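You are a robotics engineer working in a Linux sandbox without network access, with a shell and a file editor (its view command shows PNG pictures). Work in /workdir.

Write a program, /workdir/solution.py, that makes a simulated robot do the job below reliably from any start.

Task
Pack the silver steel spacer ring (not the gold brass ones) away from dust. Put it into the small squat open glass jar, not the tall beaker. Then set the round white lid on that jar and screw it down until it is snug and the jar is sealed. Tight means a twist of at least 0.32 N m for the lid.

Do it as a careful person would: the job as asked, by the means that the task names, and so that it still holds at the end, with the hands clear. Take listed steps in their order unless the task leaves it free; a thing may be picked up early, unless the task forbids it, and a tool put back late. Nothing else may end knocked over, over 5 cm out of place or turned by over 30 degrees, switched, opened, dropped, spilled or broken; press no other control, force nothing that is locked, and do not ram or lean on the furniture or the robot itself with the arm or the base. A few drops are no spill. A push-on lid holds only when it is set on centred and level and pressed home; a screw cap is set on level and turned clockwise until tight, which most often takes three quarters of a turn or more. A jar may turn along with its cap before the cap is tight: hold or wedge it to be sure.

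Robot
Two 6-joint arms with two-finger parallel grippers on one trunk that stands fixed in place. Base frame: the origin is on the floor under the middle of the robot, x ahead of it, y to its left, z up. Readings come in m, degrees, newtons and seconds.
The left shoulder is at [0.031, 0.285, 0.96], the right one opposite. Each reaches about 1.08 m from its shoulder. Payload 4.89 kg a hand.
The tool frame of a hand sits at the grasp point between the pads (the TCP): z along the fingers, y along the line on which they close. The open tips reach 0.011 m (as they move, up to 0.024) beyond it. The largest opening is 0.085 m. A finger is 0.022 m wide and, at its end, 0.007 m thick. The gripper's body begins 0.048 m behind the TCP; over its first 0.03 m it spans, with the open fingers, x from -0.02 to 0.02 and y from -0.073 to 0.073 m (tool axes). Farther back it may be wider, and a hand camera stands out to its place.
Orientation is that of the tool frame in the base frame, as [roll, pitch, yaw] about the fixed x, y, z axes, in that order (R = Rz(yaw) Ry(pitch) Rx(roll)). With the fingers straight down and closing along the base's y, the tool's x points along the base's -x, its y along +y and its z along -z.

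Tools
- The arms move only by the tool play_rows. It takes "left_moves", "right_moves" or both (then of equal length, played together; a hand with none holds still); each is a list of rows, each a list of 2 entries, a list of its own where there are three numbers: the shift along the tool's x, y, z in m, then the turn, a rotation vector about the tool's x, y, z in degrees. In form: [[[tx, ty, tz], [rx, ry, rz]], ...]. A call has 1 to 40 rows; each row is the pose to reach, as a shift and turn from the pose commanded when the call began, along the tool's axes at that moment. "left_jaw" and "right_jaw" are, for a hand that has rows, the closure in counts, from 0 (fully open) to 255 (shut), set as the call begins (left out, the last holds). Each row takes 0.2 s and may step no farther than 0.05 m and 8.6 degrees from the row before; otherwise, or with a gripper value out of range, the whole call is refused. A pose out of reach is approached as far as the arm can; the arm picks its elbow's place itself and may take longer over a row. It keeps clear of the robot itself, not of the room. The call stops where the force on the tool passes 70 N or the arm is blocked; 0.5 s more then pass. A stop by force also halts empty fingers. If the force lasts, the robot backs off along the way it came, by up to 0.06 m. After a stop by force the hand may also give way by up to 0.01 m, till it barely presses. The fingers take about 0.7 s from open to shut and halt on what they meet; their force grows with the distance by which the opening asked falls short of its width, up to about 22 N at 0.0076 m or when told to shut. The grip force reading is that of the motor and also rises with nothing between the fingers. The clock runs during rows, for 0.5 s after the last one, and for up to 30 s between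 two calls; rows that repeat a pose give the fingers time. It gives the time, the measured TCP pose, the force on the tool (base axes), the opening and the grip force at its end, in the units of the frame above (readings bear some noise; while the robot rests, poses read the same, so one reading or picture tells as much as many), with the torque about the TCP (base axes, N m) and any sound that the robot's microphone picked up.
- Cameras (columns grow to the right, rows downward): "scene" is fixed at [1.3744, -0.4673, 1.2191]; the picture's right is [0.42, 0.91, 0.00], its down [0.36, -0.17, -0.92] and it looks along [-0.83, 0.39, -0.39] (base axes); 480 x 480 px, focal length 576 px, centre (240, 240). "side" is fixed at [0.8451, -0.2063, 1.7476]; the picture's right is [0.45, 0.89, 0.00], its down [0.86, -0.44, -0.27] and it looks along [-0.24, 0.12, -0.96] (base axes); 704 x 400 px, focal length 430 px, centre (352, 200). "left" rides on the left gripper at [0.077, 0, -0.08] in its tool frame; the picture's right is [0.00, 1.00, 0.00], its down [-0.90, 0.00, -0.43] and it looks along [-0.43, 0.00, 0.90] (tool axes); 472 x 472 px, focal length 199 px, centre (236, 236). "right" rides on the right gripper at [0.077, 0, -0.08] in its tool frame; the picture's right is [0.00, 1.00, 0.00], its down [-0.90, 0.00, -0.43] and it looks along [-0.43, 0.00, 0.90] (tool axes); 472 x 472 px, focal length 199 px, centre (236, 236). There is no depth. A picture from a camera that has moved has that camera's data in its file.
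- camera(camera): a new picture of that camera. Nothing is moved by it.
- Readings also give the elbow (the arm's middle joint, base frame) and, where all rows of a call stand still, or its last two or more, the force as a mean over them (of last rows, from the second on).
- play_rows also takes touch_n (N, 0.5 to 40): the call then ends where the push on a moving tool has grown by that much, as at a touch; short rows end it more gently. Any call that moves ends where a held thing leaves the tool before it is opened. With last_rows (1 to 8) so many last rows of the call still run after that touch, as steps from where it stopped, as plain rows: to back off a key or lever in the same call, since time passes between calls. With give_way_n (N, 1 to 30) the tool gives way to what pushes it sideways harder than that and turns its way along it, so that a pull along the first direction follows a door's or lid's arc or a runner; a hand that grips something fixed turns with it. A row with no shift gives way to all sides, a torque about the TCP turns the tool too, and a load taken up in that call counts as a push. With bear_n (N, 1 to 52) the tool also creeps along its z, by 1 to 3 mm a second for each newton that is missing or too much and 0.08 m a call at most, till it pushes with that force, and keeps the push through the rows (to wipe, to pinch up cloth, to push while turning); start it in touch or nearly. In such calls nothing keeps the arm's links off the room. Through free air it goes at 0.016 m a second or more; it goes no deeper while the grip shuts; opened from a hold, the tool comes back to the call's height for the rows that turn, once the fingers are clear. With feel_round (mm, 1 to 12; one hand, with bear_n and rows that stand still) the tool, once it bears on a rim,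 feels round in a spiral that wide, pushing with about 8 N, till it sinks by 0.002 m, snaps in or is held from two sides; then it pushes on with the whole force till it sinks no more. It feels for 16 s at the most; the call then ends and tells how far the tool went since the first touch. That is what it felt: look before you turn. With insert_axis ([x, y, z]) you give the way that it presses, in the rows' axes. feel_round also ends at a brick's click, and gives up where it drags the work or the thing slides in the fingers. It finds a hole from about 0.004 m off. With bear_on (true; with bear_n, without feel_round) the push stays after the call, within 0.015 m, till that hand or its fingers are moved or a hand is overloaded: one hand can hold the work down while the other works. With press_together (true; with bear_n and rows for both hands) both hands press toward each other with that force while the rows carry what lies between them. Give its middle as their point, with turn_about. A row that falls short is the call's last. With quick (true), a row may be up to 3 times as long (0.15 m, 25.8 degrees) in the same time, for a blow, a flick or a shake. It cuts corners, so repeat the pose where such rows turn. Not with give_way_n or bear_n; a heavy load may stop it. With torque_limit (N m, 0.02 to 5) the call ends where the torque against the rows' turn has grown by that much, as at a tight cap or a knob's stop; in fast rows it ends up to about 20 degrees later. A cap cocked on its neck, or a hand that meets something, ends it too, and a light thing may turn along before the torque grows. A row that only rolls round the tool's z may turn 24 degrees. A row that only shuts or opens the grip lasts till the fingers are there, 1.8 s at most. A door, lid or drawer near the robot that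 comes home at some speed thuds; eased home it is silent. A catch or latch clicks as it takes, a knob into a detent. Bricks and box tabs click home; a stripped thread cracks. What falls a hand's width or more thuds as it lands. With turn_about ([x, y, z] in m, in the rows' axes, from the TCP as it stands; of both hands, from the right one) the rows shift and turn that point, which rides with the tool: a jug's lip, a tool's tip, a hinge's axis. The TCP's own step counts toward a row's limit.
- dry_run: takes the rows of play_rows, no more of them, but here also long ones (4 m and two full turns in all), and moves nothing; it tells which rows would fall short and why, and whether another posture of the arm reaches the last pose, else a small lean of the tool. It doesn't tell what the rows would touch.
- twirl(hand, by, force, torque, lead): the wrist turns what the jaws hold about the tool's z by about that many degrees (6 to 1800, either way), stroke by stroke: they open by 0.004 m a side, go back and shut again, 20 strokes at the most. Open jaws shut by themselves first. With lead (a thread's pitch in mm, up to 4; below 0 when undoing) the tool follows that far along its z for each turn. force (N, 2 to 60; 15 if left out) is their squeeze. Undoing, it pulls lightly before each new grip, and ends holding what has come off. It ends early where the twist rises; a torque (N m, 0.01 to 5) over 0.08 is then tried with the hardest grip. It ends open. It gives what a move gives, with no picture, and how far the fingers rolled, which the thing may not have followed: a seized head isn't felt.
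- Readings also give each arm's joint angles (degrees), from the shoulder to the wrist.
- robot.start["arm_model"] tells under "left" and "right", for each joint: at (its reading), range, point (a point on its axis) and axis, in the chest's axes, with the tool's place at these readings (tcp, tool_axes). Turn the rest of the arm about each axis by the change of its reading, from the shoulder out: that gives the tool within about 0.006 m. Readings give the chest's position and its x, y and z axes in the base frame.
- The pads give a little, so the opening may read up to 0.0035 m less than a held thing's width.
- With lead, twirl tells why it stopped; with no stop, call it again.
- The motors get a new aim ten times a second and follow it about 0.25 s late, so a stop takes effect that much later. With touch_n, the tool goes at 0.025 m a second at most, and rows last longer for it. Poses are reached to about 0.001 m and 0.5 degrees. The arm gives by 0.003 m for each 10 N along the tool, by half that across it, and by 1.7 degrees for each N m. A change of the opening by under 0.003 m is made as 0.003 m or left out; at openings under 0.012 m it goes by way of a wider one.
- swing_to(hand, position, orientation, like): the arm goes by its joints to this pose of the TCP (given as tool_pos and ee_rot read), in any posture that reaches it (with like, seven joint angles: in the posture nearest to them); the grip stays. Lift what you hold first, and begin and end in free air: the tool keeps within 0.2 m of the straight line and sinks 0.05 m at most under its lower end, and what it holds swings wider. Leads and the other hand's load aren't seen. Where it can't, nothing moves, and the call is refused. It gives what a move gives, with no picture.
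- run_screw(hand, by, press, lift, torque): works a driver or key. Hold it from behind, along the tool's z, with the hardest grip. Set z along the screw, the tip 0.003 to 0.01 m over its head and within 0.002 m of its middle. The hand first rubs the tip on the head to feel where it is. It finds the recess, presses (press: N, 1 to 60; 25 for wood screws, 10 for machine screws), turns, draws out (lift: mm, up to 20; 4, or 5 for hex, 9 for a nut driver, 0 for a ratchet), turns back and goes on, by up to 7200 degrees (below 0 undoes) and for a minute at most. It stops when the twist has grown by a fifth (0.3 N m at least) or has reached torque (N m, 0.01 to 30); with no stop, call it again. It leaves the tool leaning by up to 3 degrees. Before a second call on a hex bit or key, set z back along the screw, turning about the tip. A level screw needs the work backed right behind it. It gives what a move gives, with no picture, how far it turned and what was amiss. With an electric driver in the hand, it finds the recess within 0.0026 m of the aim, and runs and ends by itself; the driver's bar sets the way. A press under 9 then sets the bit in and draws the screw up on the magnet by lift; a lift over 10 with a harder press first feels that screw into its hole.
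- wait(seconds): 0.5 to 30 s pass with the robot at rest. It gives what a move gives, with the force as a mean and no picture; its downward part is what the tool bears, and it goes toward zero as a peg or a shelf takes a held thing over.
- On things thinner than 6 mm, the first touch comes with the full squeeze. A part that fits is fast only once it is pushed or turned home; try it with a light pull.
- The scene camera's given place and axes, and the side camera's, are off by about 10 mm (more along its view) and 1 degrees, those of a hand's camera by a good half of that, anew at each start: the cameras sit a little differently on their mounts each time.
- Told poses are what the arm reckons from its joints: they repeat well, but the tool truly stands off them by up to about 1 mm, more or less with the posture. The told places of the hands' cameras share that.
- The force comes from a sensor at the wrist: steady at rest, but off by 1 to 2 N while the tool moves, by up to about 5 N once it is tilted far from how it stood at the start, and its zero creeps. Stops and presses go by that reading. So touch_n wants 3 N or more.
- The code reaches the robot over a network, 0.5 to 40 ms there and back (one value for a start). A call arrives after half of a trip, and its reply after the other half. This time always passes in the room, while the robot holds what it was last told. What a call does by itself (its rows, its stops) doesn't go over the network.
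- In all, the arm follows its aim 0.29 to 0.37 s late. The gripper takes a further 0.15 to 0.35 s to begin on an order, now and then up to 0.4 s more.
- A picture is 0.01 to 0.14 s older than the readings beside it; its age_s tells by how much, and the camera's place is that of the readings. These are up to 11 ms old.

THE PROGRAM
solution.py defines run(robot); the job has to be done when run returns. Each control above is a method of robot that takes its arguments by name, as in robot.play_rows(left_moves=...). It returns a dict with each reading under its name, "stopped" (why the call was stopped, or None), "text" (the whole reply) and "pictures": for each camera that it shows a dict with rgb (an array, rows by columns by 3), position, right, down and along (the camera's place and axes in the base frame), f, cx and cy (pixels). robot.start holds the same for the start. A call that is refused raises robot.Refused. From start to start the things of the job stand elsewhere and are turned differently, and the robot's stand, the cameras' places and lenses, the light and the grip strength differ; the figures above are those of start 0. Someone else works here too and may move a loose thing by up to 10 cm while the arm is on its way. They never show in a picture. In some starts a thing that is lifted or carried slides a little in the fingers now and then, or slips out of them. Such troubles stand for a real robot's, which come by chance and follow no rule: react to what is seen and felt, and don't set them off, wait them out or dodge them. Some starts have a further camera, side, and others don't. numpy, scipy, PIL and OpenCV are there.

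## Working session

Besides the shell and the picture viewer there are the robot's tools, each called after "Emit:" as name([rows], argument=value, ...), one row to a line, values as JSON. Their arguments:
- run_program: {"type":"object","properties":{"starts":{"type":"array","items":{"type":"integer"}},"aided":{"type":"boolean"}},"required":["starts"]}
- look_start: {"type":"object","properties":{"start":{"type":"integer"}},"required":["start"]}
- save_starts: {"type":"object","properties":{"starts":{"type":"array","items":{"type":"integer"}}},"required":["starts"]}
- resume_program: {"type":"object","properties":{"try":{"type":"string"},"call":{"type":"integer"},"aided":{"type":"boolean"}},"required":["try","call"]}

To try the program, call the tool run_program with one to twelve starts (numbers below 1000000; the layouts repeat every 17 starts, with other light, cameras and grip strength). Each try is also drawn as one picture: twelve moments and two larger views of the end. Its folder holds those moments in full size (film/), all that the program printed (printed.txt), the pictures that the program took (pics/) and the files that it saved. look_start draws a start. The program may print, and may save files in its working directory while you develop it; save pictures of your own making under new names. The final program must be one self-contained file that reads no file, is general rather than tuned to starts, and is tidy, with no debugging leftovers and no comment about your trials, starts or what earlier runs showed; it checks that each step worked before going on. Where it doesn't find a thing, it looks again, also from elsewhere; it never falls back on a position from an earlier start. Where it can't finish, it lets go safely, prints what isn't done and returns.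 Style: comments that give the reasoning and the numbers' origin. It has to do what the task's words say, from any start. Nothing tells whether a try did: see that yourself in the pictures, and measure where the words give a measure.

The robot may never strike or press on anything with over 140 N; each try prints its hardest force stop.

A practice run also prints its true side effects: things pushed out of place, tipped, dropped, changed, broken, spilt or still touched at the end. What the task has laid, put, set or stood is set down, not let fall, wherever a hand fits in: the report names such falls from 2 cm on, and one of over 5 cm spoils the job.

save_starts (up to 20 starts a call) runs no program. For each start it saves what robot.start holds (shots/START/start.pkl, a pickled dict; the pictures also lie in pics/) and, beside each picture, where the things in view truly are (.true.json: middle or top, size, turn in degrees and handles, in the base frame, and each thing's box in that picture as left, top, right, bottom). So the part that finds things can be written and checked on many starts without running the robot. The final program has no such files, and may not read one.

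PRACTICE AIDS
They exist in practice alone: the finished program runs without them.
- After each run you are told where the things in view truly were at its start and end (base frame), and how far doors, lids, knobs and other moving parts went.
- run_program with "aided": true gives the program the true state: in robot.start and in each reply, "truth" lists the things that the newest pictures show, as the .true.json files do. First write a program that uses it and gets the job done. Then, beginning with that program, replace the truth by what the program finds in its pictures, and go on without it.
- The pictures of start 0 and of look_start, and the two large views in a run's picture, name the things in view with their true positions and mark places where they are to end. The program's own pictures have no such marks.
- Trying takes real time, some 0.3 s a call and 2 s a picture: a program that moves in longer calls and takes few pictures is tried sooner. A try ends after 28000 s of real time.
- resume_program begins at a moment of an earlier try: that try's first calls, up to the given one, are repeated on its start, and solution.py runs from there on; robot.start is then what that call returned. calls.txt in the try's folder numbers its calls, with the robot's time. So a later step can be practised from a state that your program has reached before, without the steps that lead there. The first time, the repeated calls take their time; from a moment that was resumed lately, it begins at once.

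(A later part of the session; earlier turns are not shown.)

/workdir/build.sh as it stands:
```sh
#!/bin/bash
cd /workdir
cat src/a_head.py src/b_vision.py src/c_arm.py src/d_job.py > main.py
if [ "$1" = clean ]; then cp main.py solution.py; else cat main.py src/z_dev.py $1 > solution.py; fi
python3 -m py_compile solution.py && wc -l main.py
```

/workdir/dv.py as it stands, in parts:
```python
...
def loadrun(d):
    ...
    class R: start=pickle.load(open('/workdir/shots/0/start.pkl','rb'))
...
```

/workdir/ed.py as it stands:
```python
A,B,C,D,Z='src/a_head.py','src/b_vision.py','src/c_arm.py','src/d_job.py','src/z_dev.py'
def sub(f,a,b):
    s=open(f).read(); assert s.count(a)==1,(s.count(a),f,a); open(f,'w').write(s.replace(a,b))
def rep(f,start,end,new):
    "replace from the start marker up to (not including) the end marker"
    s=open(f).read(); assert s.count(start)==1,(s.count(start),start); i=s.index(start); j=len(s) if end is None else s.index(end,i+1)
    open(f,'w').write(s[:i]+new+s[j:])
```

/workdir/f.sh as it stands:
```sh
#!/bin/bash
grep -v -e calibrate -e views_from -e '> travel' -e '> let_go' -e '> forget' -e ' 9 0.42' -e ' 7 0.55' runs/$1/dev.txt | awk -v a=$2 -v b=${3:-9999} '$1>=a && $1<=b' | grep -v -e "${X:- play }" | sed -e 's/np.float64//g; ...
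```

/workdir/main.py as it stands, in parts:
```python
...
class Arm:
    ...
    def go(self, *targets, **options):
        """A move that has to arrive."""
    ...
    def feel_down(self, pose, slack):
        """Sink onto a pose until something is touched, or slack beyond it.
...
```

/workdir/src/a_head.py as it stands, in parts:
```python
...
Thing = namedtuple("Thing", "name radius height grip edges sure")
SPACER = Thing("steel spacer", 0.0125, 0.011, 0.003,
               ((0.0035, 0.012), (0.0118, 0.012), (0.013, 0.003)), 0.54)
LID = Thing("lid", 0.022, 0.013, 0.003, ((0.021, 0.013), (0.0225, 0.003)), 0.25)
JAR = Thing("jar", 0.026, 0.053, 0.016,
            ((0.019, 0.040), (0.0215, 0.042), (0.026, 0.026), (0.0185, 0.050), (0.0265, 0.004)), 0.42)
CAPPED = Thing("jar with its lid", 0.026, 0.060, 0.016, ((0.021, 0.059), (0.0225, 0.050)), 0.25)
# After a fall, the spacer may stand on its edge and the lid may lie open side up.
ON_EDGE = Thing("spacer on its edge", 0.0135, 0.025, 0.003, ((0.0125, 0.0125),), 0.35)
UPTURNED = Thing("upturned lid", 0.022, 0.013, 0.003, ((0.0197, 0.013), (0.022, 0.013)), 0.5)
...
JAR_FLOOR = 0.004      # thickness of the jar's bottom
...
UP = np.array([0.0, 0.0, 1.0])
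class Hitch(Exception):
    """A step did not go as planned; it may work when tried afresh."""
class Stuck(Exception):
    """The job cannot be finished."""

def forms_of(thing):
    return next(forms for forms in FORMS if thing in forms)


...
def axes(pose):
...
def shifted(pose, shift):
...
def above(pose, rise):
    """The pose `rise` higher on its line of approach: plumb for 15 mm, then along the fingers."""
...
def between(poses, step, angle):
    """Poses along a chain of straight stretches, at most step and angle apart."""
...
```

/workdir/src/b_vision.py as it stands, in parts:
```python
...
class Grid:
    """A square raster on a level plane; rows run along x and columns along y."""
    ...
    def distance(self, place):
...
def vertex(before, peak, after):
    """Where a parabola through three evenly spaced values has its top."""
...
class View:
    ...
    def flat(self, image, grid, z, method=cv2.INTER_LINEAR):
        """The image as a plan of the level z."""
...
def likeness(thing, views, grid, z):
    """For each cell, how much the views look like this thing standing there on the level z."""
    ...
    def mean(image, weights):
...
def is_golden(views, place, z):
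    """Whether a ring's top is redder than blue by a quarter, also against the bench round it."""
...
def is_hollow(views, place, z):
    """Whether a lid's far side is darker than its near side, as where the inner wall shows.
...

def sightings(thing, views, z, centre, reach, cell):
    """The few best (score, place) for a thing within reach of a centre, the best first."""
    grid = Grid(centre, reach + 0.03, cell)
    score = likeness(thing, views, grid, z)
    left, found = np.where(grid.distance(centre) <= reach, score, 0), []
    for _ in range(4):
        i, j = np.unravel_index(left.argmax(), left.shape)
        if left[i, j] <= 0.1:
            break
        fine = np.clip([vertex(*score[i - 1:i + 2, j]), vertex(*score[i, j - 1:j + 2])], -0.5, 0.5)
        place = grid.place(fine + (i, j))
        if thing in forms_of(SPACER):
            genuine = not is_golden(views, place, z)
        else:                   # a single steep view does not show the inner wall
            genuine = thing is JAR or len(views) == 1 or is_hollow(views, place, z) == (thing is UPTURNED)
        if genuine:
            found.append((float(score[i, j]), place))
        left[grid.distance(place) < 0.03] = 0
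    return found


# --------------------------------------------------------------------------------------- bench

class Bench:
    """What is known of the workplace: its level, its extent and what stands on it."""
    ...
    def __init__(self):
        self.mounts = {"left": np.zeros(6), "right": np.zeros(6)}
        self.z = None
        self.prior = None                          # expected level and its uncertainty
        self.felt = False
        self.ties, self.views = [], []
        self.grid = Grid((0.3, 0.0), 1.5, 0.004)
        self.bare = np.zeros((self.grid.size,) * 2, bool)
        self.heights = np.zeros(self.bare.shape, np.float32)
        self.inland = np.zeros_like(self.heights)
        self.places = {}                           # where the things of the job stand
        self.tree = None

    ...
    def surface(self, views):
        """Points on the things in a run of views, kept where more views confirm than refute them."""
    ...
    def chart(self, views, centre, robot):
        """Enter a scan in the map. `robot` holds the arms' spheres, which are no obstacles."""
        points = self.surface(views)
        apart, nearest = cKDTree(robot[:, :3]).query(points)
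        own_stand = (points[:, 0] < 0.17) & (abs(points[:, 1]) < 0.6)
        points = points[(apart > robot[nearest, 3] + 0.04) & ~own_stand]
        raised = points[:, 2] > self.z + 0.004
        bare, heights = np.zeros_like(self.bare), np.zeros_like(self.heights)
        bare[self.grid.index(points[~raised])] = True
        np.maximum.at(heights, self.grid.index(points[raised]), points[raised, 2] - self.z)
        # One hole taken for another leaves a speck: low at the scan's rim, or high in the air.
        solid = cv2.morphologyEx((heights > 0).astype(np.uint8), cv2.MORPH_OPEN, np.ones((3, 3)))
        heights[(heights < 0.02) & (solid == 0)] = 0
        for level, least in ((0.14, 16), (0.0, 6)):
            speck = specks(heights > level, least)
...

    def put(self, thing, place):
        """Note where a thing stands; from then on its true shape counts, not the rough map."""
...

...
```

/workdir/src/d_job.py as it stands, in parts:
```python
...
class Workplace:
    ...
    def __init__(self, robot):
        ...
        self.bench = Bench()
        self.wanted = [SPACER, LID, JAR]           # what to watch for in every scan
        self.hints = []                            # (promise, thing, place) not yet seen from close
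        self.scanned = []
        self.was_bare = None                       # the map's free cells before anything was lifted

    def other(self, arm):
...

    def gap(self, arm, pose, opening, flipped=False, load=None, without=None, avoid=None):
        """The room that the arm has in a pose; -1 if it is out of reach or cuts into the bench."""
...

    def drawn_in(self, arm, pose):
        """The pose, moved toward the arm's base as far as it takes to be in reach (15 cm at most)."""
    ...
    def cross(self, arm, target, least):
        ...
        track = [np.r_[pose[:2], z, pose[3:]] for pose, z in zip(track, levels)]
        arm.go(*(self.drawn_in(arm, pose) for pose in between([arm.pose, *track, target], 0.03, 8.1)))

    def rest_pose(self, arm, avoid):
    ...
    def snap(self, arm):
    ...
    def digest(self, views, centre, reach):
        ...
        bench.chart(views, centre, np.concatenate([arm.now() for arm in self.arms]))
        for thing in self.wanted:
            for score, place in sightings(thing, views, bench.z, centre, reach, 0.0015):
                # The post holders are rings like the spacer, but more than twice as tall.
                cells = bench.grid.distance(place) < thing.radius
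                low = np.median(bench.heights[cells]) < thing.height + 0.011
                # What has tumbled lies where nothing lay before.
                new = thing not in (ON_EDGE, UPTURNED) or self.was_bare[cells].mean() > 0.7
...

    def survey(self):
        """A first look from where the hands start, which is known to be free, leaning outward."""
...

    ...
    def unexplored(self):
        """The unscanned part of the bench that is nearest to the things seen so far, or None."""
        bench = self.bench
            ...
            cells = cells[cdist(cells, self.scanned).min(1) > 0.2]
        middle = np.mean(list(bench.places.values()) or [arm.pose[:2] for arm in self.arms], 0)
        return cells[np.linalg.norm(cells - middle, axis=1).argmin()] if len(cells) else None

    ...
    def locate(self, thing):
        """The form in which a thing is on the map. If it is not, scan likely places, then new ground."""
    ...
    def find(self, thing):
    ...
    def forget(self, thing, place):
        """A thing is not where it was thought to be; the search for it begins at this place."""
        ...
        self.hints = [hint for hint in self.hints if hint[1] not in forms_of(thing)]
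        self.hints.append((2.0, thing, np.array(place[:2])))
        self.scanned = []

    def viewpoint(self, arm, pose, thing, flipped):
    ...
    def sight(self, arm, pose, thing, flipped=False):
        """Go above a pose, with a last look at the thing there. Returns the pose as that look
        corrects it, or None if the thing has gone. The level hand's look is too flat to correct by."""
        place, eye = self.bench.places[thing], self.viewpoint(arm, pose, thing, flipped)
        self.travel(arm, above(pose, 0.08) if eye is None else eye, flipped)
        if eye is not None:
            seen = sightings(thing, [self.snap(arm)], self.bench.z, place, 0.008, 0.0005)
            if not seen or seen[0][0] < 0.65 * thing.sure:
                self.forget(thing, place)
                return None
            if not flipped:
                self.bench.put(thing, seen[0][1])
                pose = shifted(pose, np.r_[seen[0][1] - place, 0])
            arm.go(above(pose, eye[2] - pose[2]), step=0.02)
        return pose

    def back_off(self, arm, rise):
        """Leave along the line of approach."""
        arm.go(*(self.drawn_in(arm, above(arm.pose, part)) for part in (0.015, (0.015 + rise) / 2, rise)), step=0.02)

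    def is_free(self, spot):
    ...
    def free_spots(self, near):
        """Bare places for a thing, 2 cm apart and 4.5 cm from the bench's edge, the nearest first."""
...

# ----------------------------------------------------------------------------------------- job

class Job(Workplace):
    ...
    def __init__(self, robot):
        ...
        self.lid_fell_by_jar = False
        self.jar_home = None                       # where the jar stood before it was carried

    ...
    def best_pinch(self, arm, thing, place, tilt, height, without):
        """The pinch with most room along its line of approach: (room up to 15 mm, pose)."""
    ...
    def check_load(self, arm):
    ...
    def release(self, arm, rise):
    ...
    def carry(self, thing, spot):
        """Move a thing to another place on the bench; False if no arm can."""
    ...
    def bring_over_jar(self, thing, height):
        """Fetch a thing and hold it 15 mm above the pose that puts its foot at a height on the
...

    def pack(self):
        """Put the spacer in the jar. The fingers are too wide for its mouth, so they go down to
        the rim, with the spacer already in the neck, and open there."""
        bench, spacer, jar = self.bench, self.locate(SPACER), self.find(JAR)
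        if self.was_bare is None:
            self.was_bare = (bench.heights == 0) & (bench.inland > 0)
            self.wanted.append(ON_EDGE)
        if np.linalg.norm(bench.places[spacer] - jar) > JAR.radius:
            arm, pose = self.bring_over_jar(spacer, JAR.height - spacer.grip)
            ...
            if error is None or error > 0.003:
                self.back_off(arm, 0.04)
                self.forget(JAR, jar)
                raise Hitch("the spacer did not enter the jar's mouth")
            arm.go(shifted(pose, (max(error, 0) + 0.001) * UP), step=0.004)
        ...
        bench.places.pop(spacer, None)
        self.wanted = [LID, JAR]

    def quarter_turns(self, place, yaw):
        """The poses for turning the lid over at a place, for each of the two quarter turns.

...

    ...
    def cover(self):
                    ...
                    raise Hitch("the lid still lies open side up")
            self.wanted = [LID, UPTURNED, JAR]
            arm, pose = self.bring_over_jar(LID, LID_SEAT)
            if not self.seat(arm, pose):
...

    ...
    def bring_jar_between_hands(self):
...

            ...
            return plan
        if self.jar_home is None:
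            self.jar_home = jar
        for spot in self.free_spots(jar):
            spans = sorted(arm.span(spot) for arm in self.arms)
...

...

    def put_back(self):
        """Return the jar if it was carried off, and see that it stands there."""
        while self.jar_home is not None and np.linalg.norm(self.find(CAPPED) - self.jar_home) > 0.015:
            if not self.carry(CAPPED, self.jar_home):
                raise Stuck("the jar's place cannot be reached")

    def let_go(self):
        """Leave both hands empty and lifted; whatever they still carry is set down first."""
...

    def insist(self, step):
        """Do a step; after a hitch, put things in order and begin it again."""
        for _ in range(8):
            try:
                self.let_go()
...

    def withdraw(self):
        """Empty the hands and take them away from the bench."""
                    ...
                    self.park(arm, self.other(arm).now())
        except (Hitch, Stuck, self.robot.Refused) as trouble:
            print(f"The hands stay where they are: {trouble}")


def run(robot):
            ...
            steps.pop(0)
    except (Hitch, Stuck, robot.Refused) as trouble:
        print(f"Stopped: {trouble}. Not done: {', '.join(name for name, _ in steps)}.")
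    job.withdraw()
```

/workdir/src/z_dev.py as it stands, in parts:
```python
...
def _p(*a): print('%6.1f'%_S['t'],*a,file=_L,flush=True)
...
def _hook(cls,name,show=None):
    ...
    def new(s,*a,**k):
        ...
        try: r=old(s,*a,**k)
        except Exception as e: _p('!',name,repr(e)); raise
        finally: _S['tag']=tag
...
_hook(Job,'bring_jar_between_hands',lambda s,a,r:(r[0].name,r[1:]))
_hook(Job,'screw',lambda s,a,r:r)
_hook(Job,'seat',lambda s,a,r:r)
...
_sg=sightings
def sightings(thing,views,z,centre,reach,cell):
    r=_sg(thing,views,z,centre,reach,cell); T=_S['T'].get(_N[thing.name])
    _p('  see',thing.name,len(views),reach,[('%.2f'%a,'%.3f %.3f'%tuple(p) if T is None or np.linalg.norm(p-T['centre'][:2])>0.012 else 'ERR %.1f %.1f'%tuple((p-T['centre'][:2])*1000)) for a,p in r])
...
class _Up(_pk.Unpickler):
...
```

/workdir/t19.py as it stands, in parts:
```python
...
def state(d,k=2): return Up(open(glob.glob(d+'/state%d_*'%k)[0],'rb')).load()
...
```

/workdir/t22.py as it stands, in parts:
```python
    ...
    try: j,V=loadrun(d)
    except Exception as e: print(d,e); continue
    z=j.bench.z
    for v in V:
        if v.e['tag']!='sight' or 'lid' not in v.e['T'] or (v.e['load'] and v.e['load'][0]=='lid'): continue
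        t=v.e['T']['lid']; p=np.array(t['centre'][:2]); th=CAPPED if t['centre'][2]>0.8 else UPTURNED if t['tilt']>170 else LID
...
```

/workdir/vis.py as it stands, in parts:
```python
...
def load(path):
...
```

```bash
cd /workdir && cat > p7.py <<'E'
from ed import *
sub(A,'''ON_EDGE = Thing("spacer on its edge", 0.0135, 0.025, 0.003,''','''ON_EDGE = Thing("spacer on its edge", 0.0135, 0.025, 0.010,''')
rep(B,'def sightings(','''# ------------------------------------------------------------------------------------'''[:0]+'\n\n# --------------------------------------------------------------------------------------- bench','''def sightings(thing, views, z, centre, reach, cell, plausible=None):
    """Up to four (score, place) for a thing within reach of a centre, the best first."""
    grid = Grid(centre, reach + 0.03, cell)
    score = likeness(thing, views, grid, z)
    left, found = np.where(grid.distance(centre) <= reach, score, 0), []
    while len(found) < 4 and left.max() > 0.4 * thing.sure:
        i, j = np.unravel_index(left.argmax(), left.shape)
        fine = np.clip([vertex(*score[i - 1:i + 2, j]), vertex(*score[i, j - 1:j + 2])], -0.5, 0.5)
        place = grid.place(fine + (i, j))
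        left[grid.distance(place) < 0.03] = 0
        if plausible and not plausible(thing, place):
            continue
        if thing in forms_of(SPACER):
            genuine = not is_golden(views, place, z)
        else:                   # a single steep view does not show the inner wall
            genuine = thing is JAR or len(views) == 1 or is_hollow(views, place, z) == (thing is UPTURNED)
        if genuine:
            found.append((float(score[i, j]), place))
    return found
''')
sub(B,'''        self.heights = np.zeros(self.bare.shape, np.float32)
''','''        self.was_bare = self.bare.copy()           # free cells when something was about to be lifted
        self.heights = np.zeros(self.bare.shape, np.float32)
''')
sub(B,'''    def put(self, thing, place):''','''    def plausible(self, thing, place):
        """Whether the map agrees that a thing stands at a place."""
        cells = self.grid.distance(place) < thing.radius
        # The post holders are rings like the spacer, but more than twice as tall.
        if np.median(self.heights[cells]) > thing.height + 0.011:
            return False
        # The jar's wall is as dark as the spacer's side, and so is bench hidden behind a mount.
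        if thing is ON_EDGE and (np.linalg.norm(place - self.places.get(JAR, place)) < 0.036
                                 or np.percentile(self.heights[cells], 80) < 0.018):
            return False
        # What has tumbled lies where nothing lay before.
        return thing not in (ON_EDGE, UPTURNED) or self.was_bare[cells].mean() > 0.6

    def put(self, thing, place):''')
rep(D,'''        for thing in self.wanted:''','''    def survey(''','''        for thing in self.wanted:
            for score, place in sightings(thing, views, bench.z, centre, reach, 0.0015, bench.plausible):
                if score > 0.6 * thing.sure:
                    self.hints.append((min(score / thing.sure, 1.5), thing, place))

''')
sub(D,'''        self.wanted = [SPACER, LID, JAR]           # what to watch for in every scan''','''        self.wanted = [SPACER, ON_EDGE, LID, UPTURNED, JAR]      # what to watch for in every scan''')
sub(D,'''        self.was_bare = None                       # the map's free cells before anything was lifted
''','''        self.lost_at = None                        # where a thing was last missed
''')
sub(D,'''        arm.go(*(self.drawn_in(arm, pose) for pose in between([arm.pose, *track, target], 0.03, 8.1)))
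''','''        path = [self.drawn_in(arm, pose) for pose in between([arm.pose, *track, target], 0.03, 8.1)]
        # Someone may have moved the jar under the hand, so the way down to its level is felt.
        felt = []
        while len(path) > 1 and path[-1][2] < min(self.bench.z + 0.09, path[-2][2] - 0.005):
            felt.insert(0, path.pop())
        arm.go(*path)
        if felt:
            arm.go(*felt, step=0.005, touch_n=6)
''')
sub(D,'''        """The unscanned part of the bench that is nearest to the things seen so far, or None."""''','''        """The unscanned part of the bench that is nearest to the lost or the known things, or None."""''')
sub(D,'''        middle = np.mean(list(bench.places.values()) or [arm.pose[:2] for arm in self.arms], 0)
''','''        known = list(bench.places.values()) or [arm.pose[:2] for arm in self.arms]
        middle = np.mean(known, 0) if self.lost_at is None else self.lost_at
''')
sub(D,'''        self.hints.append((2.0, thing, np.array(place[:2])))
        self.scanned = []
''','''        self.lost_at, self.scanned = np.array(place[:2]), []
        self.hints.append((2.0, thing, self.lost_at))
''')
rep(D,'''        if eye is not None:
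            seen =''','''    def back_off(''','''        if eye is not None:
            seen = sightings(thing, [self.snap(arm)], self.bench.z, place, 0.008, 0.0005)
            if not seen or seen[0][0] < 0.65 * thing.sure:
                # If a scan has found it again where a look missed it, the look is at fault.
                if self.missed_at is None or np.linalg.norm(self.missed_at - place) > 0.005:
                    self.missed_at = place
                    self.forget(thing, place)
                    return None
            elif not flipped:
                self.bench.put(thing, seen[0][1])
                pose = shifted(pose, np.r_[seen[0][1] - place, 0])
            arm.go(above(pose, eye[2] - pose[2]), step=0.02)
        return pose

''')
sub(D,'''        self.lost_at = None                        # where a thing was last missed
''','''        self.lost_at = None                        # where the search for a lost thing began
        self.missed_at = None                      # where a last look did not see its thing
''')
sub(D,'''        self.jar_home = None                       # where the jar stood before it was carried''','''        self.jar_home = None                       # where the jar was first seen, and is to end''')
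sub(D,'''        self.forget(thing, place)
        if thing is CAPPED:''','''        bench.was_bare |= bench.bare & (bench.heights == 0)
        self.forget(thing, place)
        if thing is CAPPED:''')
sub(D,'''        bench, spacer, jar = self.bench, self.locate(SPACER), self.find(JAR)
        if self.was_bare is None:
            self.was_bare = (bench.heights == 0) & (bench.inland > 0)
            self.wanted.append(ON_EDGE)
''','''        bench, jar, spacer = self.bench, self.find(JAR), self.locate(SPACER)
        if self.jar_home is None:
            self.jar_home = jar
''')
sub(D,'''        self.wanted = [LID, JAR]
''','''        self.wanted = [LID, UPTURNED, JAR]
''')
sub(D,'''            self.wanted = [LID, UPTURNED, JAR]
            arm, pose''','''            arm, pose''')
sub(D,'''        if self.jar_home is None:
            self.jar_home = jar
        for spot in self.free_spots(jar):''','''        for spot in self.free_spots(jar):''')
rep(D,'''    def put_back(self):''','''    def let_go(''','''    def put_back(self):
        """Return the jar if it has come off its place by more than half the 5 cm allowed."""
        if np.linalg.norm(self.find(CAPPED) - self.jar_home) > 0.025 and not self.carry(CAPPED, self.jar_home):
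            self.forget(CAPPED, self.find(CAPPED))
            raise Hitch("no way to take the jar to its place")

''')
rep(D,'''        for _ in range(8):
            try:''','''    def withdraw(''','''        for attempt in range(8):
            try:
                self.let_go()
                if attempt and JAR in self.bench.places and not self.lid_fell_by_jar:
                    self.forget(JAR, self.bench.places[JAR])       # it may be what was in the way
                return step()
            except (Hitch, self.robot.Refused) as hitch:
                print(f"Once more: {hitch}")
        raise Stuck("eight attempts failed")

''')
sub(Z,'''def sightings(thing,views,z,centre,reach,cell):
    r=_sg(thing,views,z,centre,reach,cell);''','''def sightings(thing,views,z,centre,reach,cell,*more):
    r=_sg(thing,views,z,centre,reach,cell,*more);''')
E
python3 p7.py && ./build.sh && grep -n "next(" src/d_job.py
```

```text
1473 main.py
219:        return next(form for form in forms if form in self.bench.places)
615:        return next(filter(self.is_free, spots[order]))
717:                spot = next(spot for spot in self.free_spots(arm.pose)
```

```bash
cd /workdir && cat > p8.py <<'E'
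from ed import *
sub(A,'''def forms_of(thing):''','''def first_of(choices, complaint):
    for choice in choices:
        return choice
    raise Stuck(complaint)


def forms_of(thing):''')
sub(D,'''        return next(filter(self.is_free, spots[order]))''','''        return first_of(filter(self.is_free, spots[order]), "no room at the bench's edge")''')
sub(D,'''                spot = next(spot for spot in self.free_spots(arm.pose)
                            if self.best_pinch(arm, thing, spot, tilt, 0, None)[0] > 0.01)
''','''                spots = (spot for spot in self.free_spots(arm.pose)
                         if self.best_pinch(arm, thing, spot, tilt, 0, None)[0] > 0.01)
                spot = first_of(spots, f"no room to set the {thing.name} down")
''')
sub(D,'''    except (Hitch, Stuck, robot.Refused) as trouble:
        print(f"Stopped''','''    except Exception as trouble:                   # whatever it was, the hands must still let go
        print(f"Stopped''')
sub(D,'''        except (Hitch, Stuck, self.robot.Refused) as trouble:
            print(f"The hands''','''        except Exception as trouble:
            print(f"The hands''')
sub(Z,'''        except Exception as e: _p('!',name,repr(e)); raise''','''        except Exception as e:
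            _p('!',name,repr(e))
            if not isinstance(e,(Hitch,Stuck)): _p(_tb.format_exc()); print('BUG',repr(e))
            raise''')
E
python3 p8.py; cat > res.py <<'E'

import glob as _gl
def _res(rob):
    _S['rob']=rob; _S['res']=1
    best=None
    for f in _gl.glob('/workdir/runs/019_start*/state2_*.pkl'):
        j=_Up(open(f,'rb')).load(); d=sum(np.linalg.norm(a.pose[:3]-rob.start[a.name+'_tool_pos']) for a in j.arms)
        if best is None or d<best[0]: best=d,j
    job=_S['job']=best[1]; b=job.bench
    b.was_bare=b.bare&(b.heights==0); job.lost_at=job.missed_at=None
    try: job.insist(job.pack)
    except Stuck as e: print('STUCK',e)
    job.withdraw()
_run=_res
E
./build.sh res.py
```

```text
1480 main.py
```

Emit:
resume_program(try="019_start4", call=139, aided=true)

```text
start 4: the program ran to its end; ended at 1017 s after 374 calls; force stops 0; side effects: crystal jar was pushed out of place; picture: runs/024_start4/film.png
truly, at the start (base frame, m): steel spacer middle [0.78, -0.084, 0.765], turned -83.0 degrees; crystal jar middle [0.81, 0.025, 0.786], turned 100.0 degrees
truly, at the end (base frame, m): steel spacer middle [0.842, -0.036, 0.777], turned -163.0 degrees; crystal jar middle [0.848, -0.034, 0.786], turned 92.0 degrees
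truly, parts that move: upper mirror knob turns from 0 (shut) to 120 (open) degrees: 0 at the start, 0 to 0 on the way, 0 at the end; lower mirror knob turns from 0 (shut) to 120 (open) degrees: 0 at the start, 0 to 0 on the way, 0 at the end; waveplate lever turns from 0 (shut) to 46 (open) degrees: -0 at the start, -0 to -0 on the way, -0 at the end; filter wheel turns from 0 (shut) to 270 (open) degrees: 0 at the start, 0 to 0 on the way, 0 at the end; beam shutter slides from 0 (shut) to 25 (open) mm: 0 at the start, 0 to 0 on the way, 0 at the end; pump line valve knob turns from 0 (shut) to 90 (open) degrees: 0 at the start, 0 to 0 on the way, 0 at the end; pump button slides from 0 (shut) to 4 (open) mm: -0 at the start, -0 to -0 on the way, -0 at the end; vent valve knob turns from 0 (shut) to 90 (open) degrees: 0 at the start, 0 to 0 on the way, 0 at the end
Once more: the spacer is not seen in the jar
STUCK the steel spacer was not found
```

```bash
cd /workdir && W=170 ./f.sh 024_start4 0 470 | head -40; cat > t23.py <<'E'
from t15 import *
def injar(d):
    j,V=loadrun(d); return j,[v for v in V if v.e['tag']=='pack' and not v.e['load']]
if __name__=='__main__':
  T=[]
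  for d in sys.argv[1:]:
    j,W=injar(d); z=j.bench.z
    for v in W[:1]:
        p=np.array(v.e['T']['crystal jar']['centre'][:2]); G=Grid(p,0.033,0.00033); T.append(v.flat(v.rgb,G,z+0.015)[:200,:200])
  T+=[T[0]*0]*(-len(T)%5)
  cv2.imwrite('v/a.png',np.vstack([np.hstack(T[i:i+5]) for i in range(0,len(T),5)])[...,::-1])
E
python3 t23.py runs/024_start4 runs/018_start{1,2,3,4,5,6,7,8,11}
```

```text
 276.2 > pack
 276.2 > scan [ 0.8002 -0.1802]
 300.3 see spacer on its edge 9 0.01 [0.61 ERR -2.6 -1.3]
 300.3 = plan_carry right [ 0.7964 -0.1823 0.793  8.8843 0.  0. ] 0.0224
 300.3 > grasp right spacer on its edge [ 0.7964 -0.1823 0.793 8.8843 0. 0. ]
 323.3 see spacer on its edge 1 0.008 [0.74 ERR 4.2 -6.1]
 325.0 = sight spacer on its edge [ 0.8032 -0.1871 0.793  8.8843 0.  0. ] cer [ 0.799 -0.181 0.773] y-162 t90 jar [ 0.849 -0.034 0.786] y92 t0 lid [ 0.95 -0.02 0.766] y-9
 331.6 = feel_down -8.497080488223396e-05
 340.1 INHAND spacer on its edge [ 4.2 -0.2 -0.5] tilt 90
 340.1 see jar 1 0.008 []
 340.1 = sight jar None cer [0.806 0.023 0.956] y-158 t90 jar [ 0.849 -0.034 0.786] y92 t0 lid [ 0.95 -0.02 0.766] y-90 t0
 340.1 > scan [0.8096 0.0251]
 346.3 INHAND spacer on its edge [ 4.5 -0.5 0.2] tilt 90
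 348.4 INHAND spacer on its edge [4.2 0.2 0. ] tilt 90
 350.5 INHAND spacer on its edge [ 4. 0.6 -0.1] tilt 90
 352.6 INHAND spacer on its edge [ 3.9 0.1 -0.7] tilt 90
 354.6 INHAND spacer on its edge [ 3.5 0.2 -0. ] tilt 90
 356.7 INHAND spacer on its edge [ 4.4 0.2 -0.5] tilt 90
 358.8 INHAND spacer on its edge [ 3.6 -0. -0.4] tilt 90
 360.9 INHAND spacer on its edge [ 3.8 0.1 -0.4] tilt 90
 362.9 INHAND spacer on its edge [ 3.6 0. -0.4] tilt 90
 362.9 > scan [ 0.8488 -0.0337]
 377.1 INHAND spacer on its edge [ 2.9 1.3 -0.2] tilt 84
 379.3 INHAND spacer on its edge [ 3. 2. -0.2] tilt 80
 381.6 INHAND spacer on its edge [5. 2.2 0.2] tilt 80
 383.9 INHAND spacer on its edge [ 4.8 1. -0.4] tilt 84
 386.2 INHAND spacer on its edge [ 5.9 -0.1 -0.1] tilt 90
 388.4 INHAND spacer on its edge [ 5.3 -0.7 -0.3] tilt 95
 390.7 INHAND spacer on its edge [ 4.5 -1.6 -0. ] tilt 99
 393.0 INHAND spacer on its edge [ 3.6 -2.3 -0. ] tilt 99
 395.3 INHAND spacer on its edge [ 2.3 -1.3 -0.8] tilt 96
 395.3 see jar 9 0.01 [0.64 ERR -0.3 -0.3]
 410.2 = sight jar [ 0.8486 -0.0343 0.8359 17.0594 0.  0.3 ] cer [ 0.846 -0.035 0.895] y-163 t90 jar [ 0.849 -0.034 0.786] y92 t0 lid [ 0.95 -0.02 0.766] y-90 t0
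 415.9 > release right 0.05
 419.0 see steel spacer 1 0.014 [0.43 0.854 -0.031]
 419.0 ! pack Hitchthe spacer is not seen in the jar
 419.0 > pack
 419.0 > scan [ 0.8487 -0.0343]
 445.8 see jar 9 0.01 [0.69 ERR -0.1 -1.2]
 445.8 > scan [1.0495 0.1302]
```

View /workdir/v/a.png

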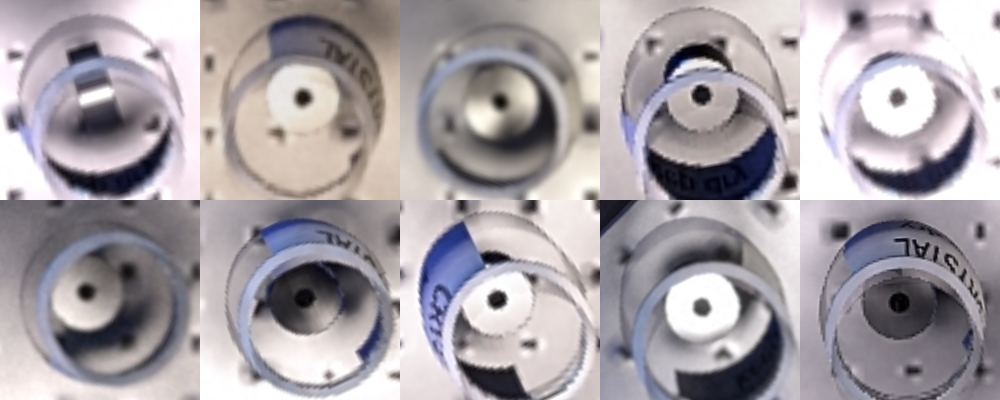

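```bash
cd /workdir && cat > t24.py <<'E'
from t15 import *
for d in ['runs/024_start4']+sorted(glob.glob('runs/018_start*')):
    j,V=loadrun(d); b=j.bench; z=b.z; V=[v for v in V if v.e['tag']=='views_from'][(0 if '024' in d else 20):]; R=[V[i:i+9] for i in range(0,len(V)-8,9)]; o=[]
    for g in R[:12]:
        T=g[-1].e['T']; c=np.mean([v.e['pose'][:3]+axes(v.e['pose'])[:,2]*0.235 for v in g],0)[:2]
        if 'crystal jar' not in T or 'steel spacer' not in T: continue
        p=np.array(T['crystal jar']['centre'][:2]); s=T['steel spacer']
        if np.linalg.norm(p-c)>0.03 or T.get('lid',{'centre':[0,0,0]})['centre'][2]>0.79 and not g[0].e['load'] or len(o)>1: continue
        P=b.surface(g); r=np.linalg.norm(P[:,:2]-p,axis=1); h=P[:,2]-z
        k='empty' if np.linalg.norm(p-s['centre'][:2])>0.03 or s['centre'][2]>0.8 else 'edge' if 45<s['tilt']<135 else 'flat'
        o.append('%s%s %s'%(k,'L' if g[0].e['load'] else '',np.histogram(h[r<0.014],[-1,0.004,0.012,0.02,0.034,0.044,1])[0]))
    print(d[5:],' | '.join(o),flush=True)
E
python3 t24.py
```

```text
024_start4 emptyL [970  19   0   0   5   2] | edge [154  13 105 933   8   0]
018_start1 empty [949   8   0   0   3   0]
018_start10 empty [609  16   0   0  10   4]
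018_start11 empty [760   6   0   0   1   0]
018_start13 empty [754  12   0   1   8   9] | flat [ 133   53 1358  169    0    0]
018_start2 empty [496  13   1   4  37   0]
018_start3 empty [669   4   0   0   0   0]
018_start4 empty [827  14   0  22  21   9]
018_start5 empty [808   5   0  14   3   6]
018_start6 empty [763  29   6   2   3   0]
018_start7 empty [938  15   0   1  20   1]
018_start8 empty [828  13   1  17  18   8]
018_start9 empty [681  16   0   1  22   7] | flat [ 64  84 366  97  20   8]
```

```bash
cd /workdir && cat > p9.py <<'E'
from ed import *
sub(B,'''        self.ties, self.views = [], []
''','''        self.ties, self.views = [], []
        self.points = None                         # the surface points of the newest scan
''')
sub(B,'''        points = points[(apart > robot[nearest, 3] + 0.04) & ~own_stand]
''','''        self.points = points = points[(apart > robot[nearest, 3] + 0.04) & ~own_stand]
''')
sub(B,'''    def put(self, thing, place):''','''    def filling(self, jar):
        """By how many points of the newest scan the jar's contents outnumber its bare floor.

        Floor or spacer, flat or on its edge, each give several hundred points.
        """
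        heights = self.points[np.linalg.norm(self.points[:, :2] - jar, axis=1) < 0.014, 2] - self.z
        return ((heights > 0.01) & (heights < 0.035)).sum() - (heights < JAR_FLOOR).sum()

    def put(self, thing, place):''')
sub(D,'''            elif not flipped:
''','''            elif not flipped and thing is not ON_EDGE:
''')
sub(D,'''        corrects it, or None if the thing has gone. The level hand's look is too flat to correct by."""''',
'''        corrects it, or None if the thing has gone. The level hand's look is too flat to correct by,
        and the standing spacer has no edge to go by."""''')
rep(D,'''    def pack(self):''','''    def quarter_turns(''','''    def look_into_jar(self):
        """Scan the jar afresh and tell its filling."""
        if JAR in self.bench.places:
            self.forget(JAR, self.bench.places[JAR])
        return self.bench.filling(self.find(JAR))

    def pack(self):
        """Put the spacer in the jar. The fingers are too wide for its mouth, so they go down to
        the rim, with the spacer already in the neck, and open there."""
        bench, filling = self.bench, self.look_into_jar()
        if self.jar_home is None:
            self.jar_home = bench.places[JAR]
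        # A spacer that has slipped out may have fallen in by itself.
        if filling < 100 and np.linalg.norm(self.find(SPACER) - bench.places[JAR]) > JAR.radius:
            spacer = self.locate(SPACER)
            arm, pose = self.bring_over_jar(spacer, JAR.height - spacer.grip)
            # Shut on the spacer's flat faces, the fingers would fit the mouth and feel no rim.
            error = arm.feel_down(pose, 0.006) if arm.width > 0.02 else 0
            self.check_load(arm)
            if error is None or error > 0.003:
                self.back_off(arm, 0.04)
                raise Hitch("the spacer did not enter the jar's mouth")
            arm.go(shifted(pose, (max(error, 0) + 0.001) * UP), step=0.004)
            self.release(arm, 0.05)
            if self.look_into_jar() < -100:
                self.forget(SPACER, pose)
                raise Hitch("the spacer is not in the jar")
        bench.places.pop(SPACER, None)
        self.wanted = [LID, UPTURNED, JAR]

''')
sub(D,'''                self.back_off(arm, 0.04)
                self.forget(JAR, bench.places[JAR])
                raise Hitch("the lid did not settle''','''                self.back_off(arm, 0.04)
                raise Hitch("the lid did not settle''')
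sub(Z,'''_hook(Job,'screw',''','''_hook(Job,'look_into_jar',lambda s,a,r:r)
_hook(Job,'screw',''')
E
python3 p9.py; cat > res.py <<'E'

import glob as _gl
def _res(rob):
    _S['rob']=rob; _S['res']=1
    best=None
    for f in _gl.glob('/workdir/runs/019_start*/state[24]_*.pkl'):
        j=_Up(open(f,'rb')).load(); d=sum(np.linalg.norm(a.pose[:3]-rob.start[a.name+'_tool_pos']) for a in j.arms)
        if best is None or d<best[0]: best=d,j,f
    job=_S['job']=best[1]; b=job.bench; print(best[0],best[2])
    b.was_bare=b.bare&(b.heights==0); job.lost_at=job.missed_at=None
    try: job.insist(job.pack if 'state2' in best[2] else job.cover)
    except Stuck as e: print('STUCK',e)
    job.withdraw()
_run=_res
E
./build.sh res.py
```

```text
1490 main.py
```

Emit:
resume_program(try="019_start7", call=230, aided=true)

```text
start 7: the program ran to its end; ended at 615 s after 84 calls; force stops 0; side effects: none; picture: runs/025_start7/film.png
truly, at the start (base frame, m): steel spacer middle [0.795, -0.254, 0.765], turned -78.0 degrees; crystal jar middle [0.815, 0.098, 0.786], turned 19.0 degrees
truly, at the end (base frame, m): steel spacer middle [0.814, 0.088, 0.769], turned 65.0 degrees; crystal jar middle [0.815, 0.096, 0.786], turned 19.0 degrees
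truly, parts that move: upper mirror knob turns from 0 (shut) to 120 (open) degrees: 0 at the start, 0 to 0 on the way, 0 at the end; lower mirror knob turns from 0 (shut) to 120 (open) degrees: 0 at the start, 0 to 0 on the way, 0 at the end; waveplate lever turns from 0 (shut) to 46 (open) degrees: -0 at the start, -0 to -0 on the way, -0 at the end
0.000670820393249863 /workdir/runs/019_start7/state2_call230.pkl
```

```bash
cd /workdir && ./build.sh && cp -r src src_026
```

```text
1490 main.py
```

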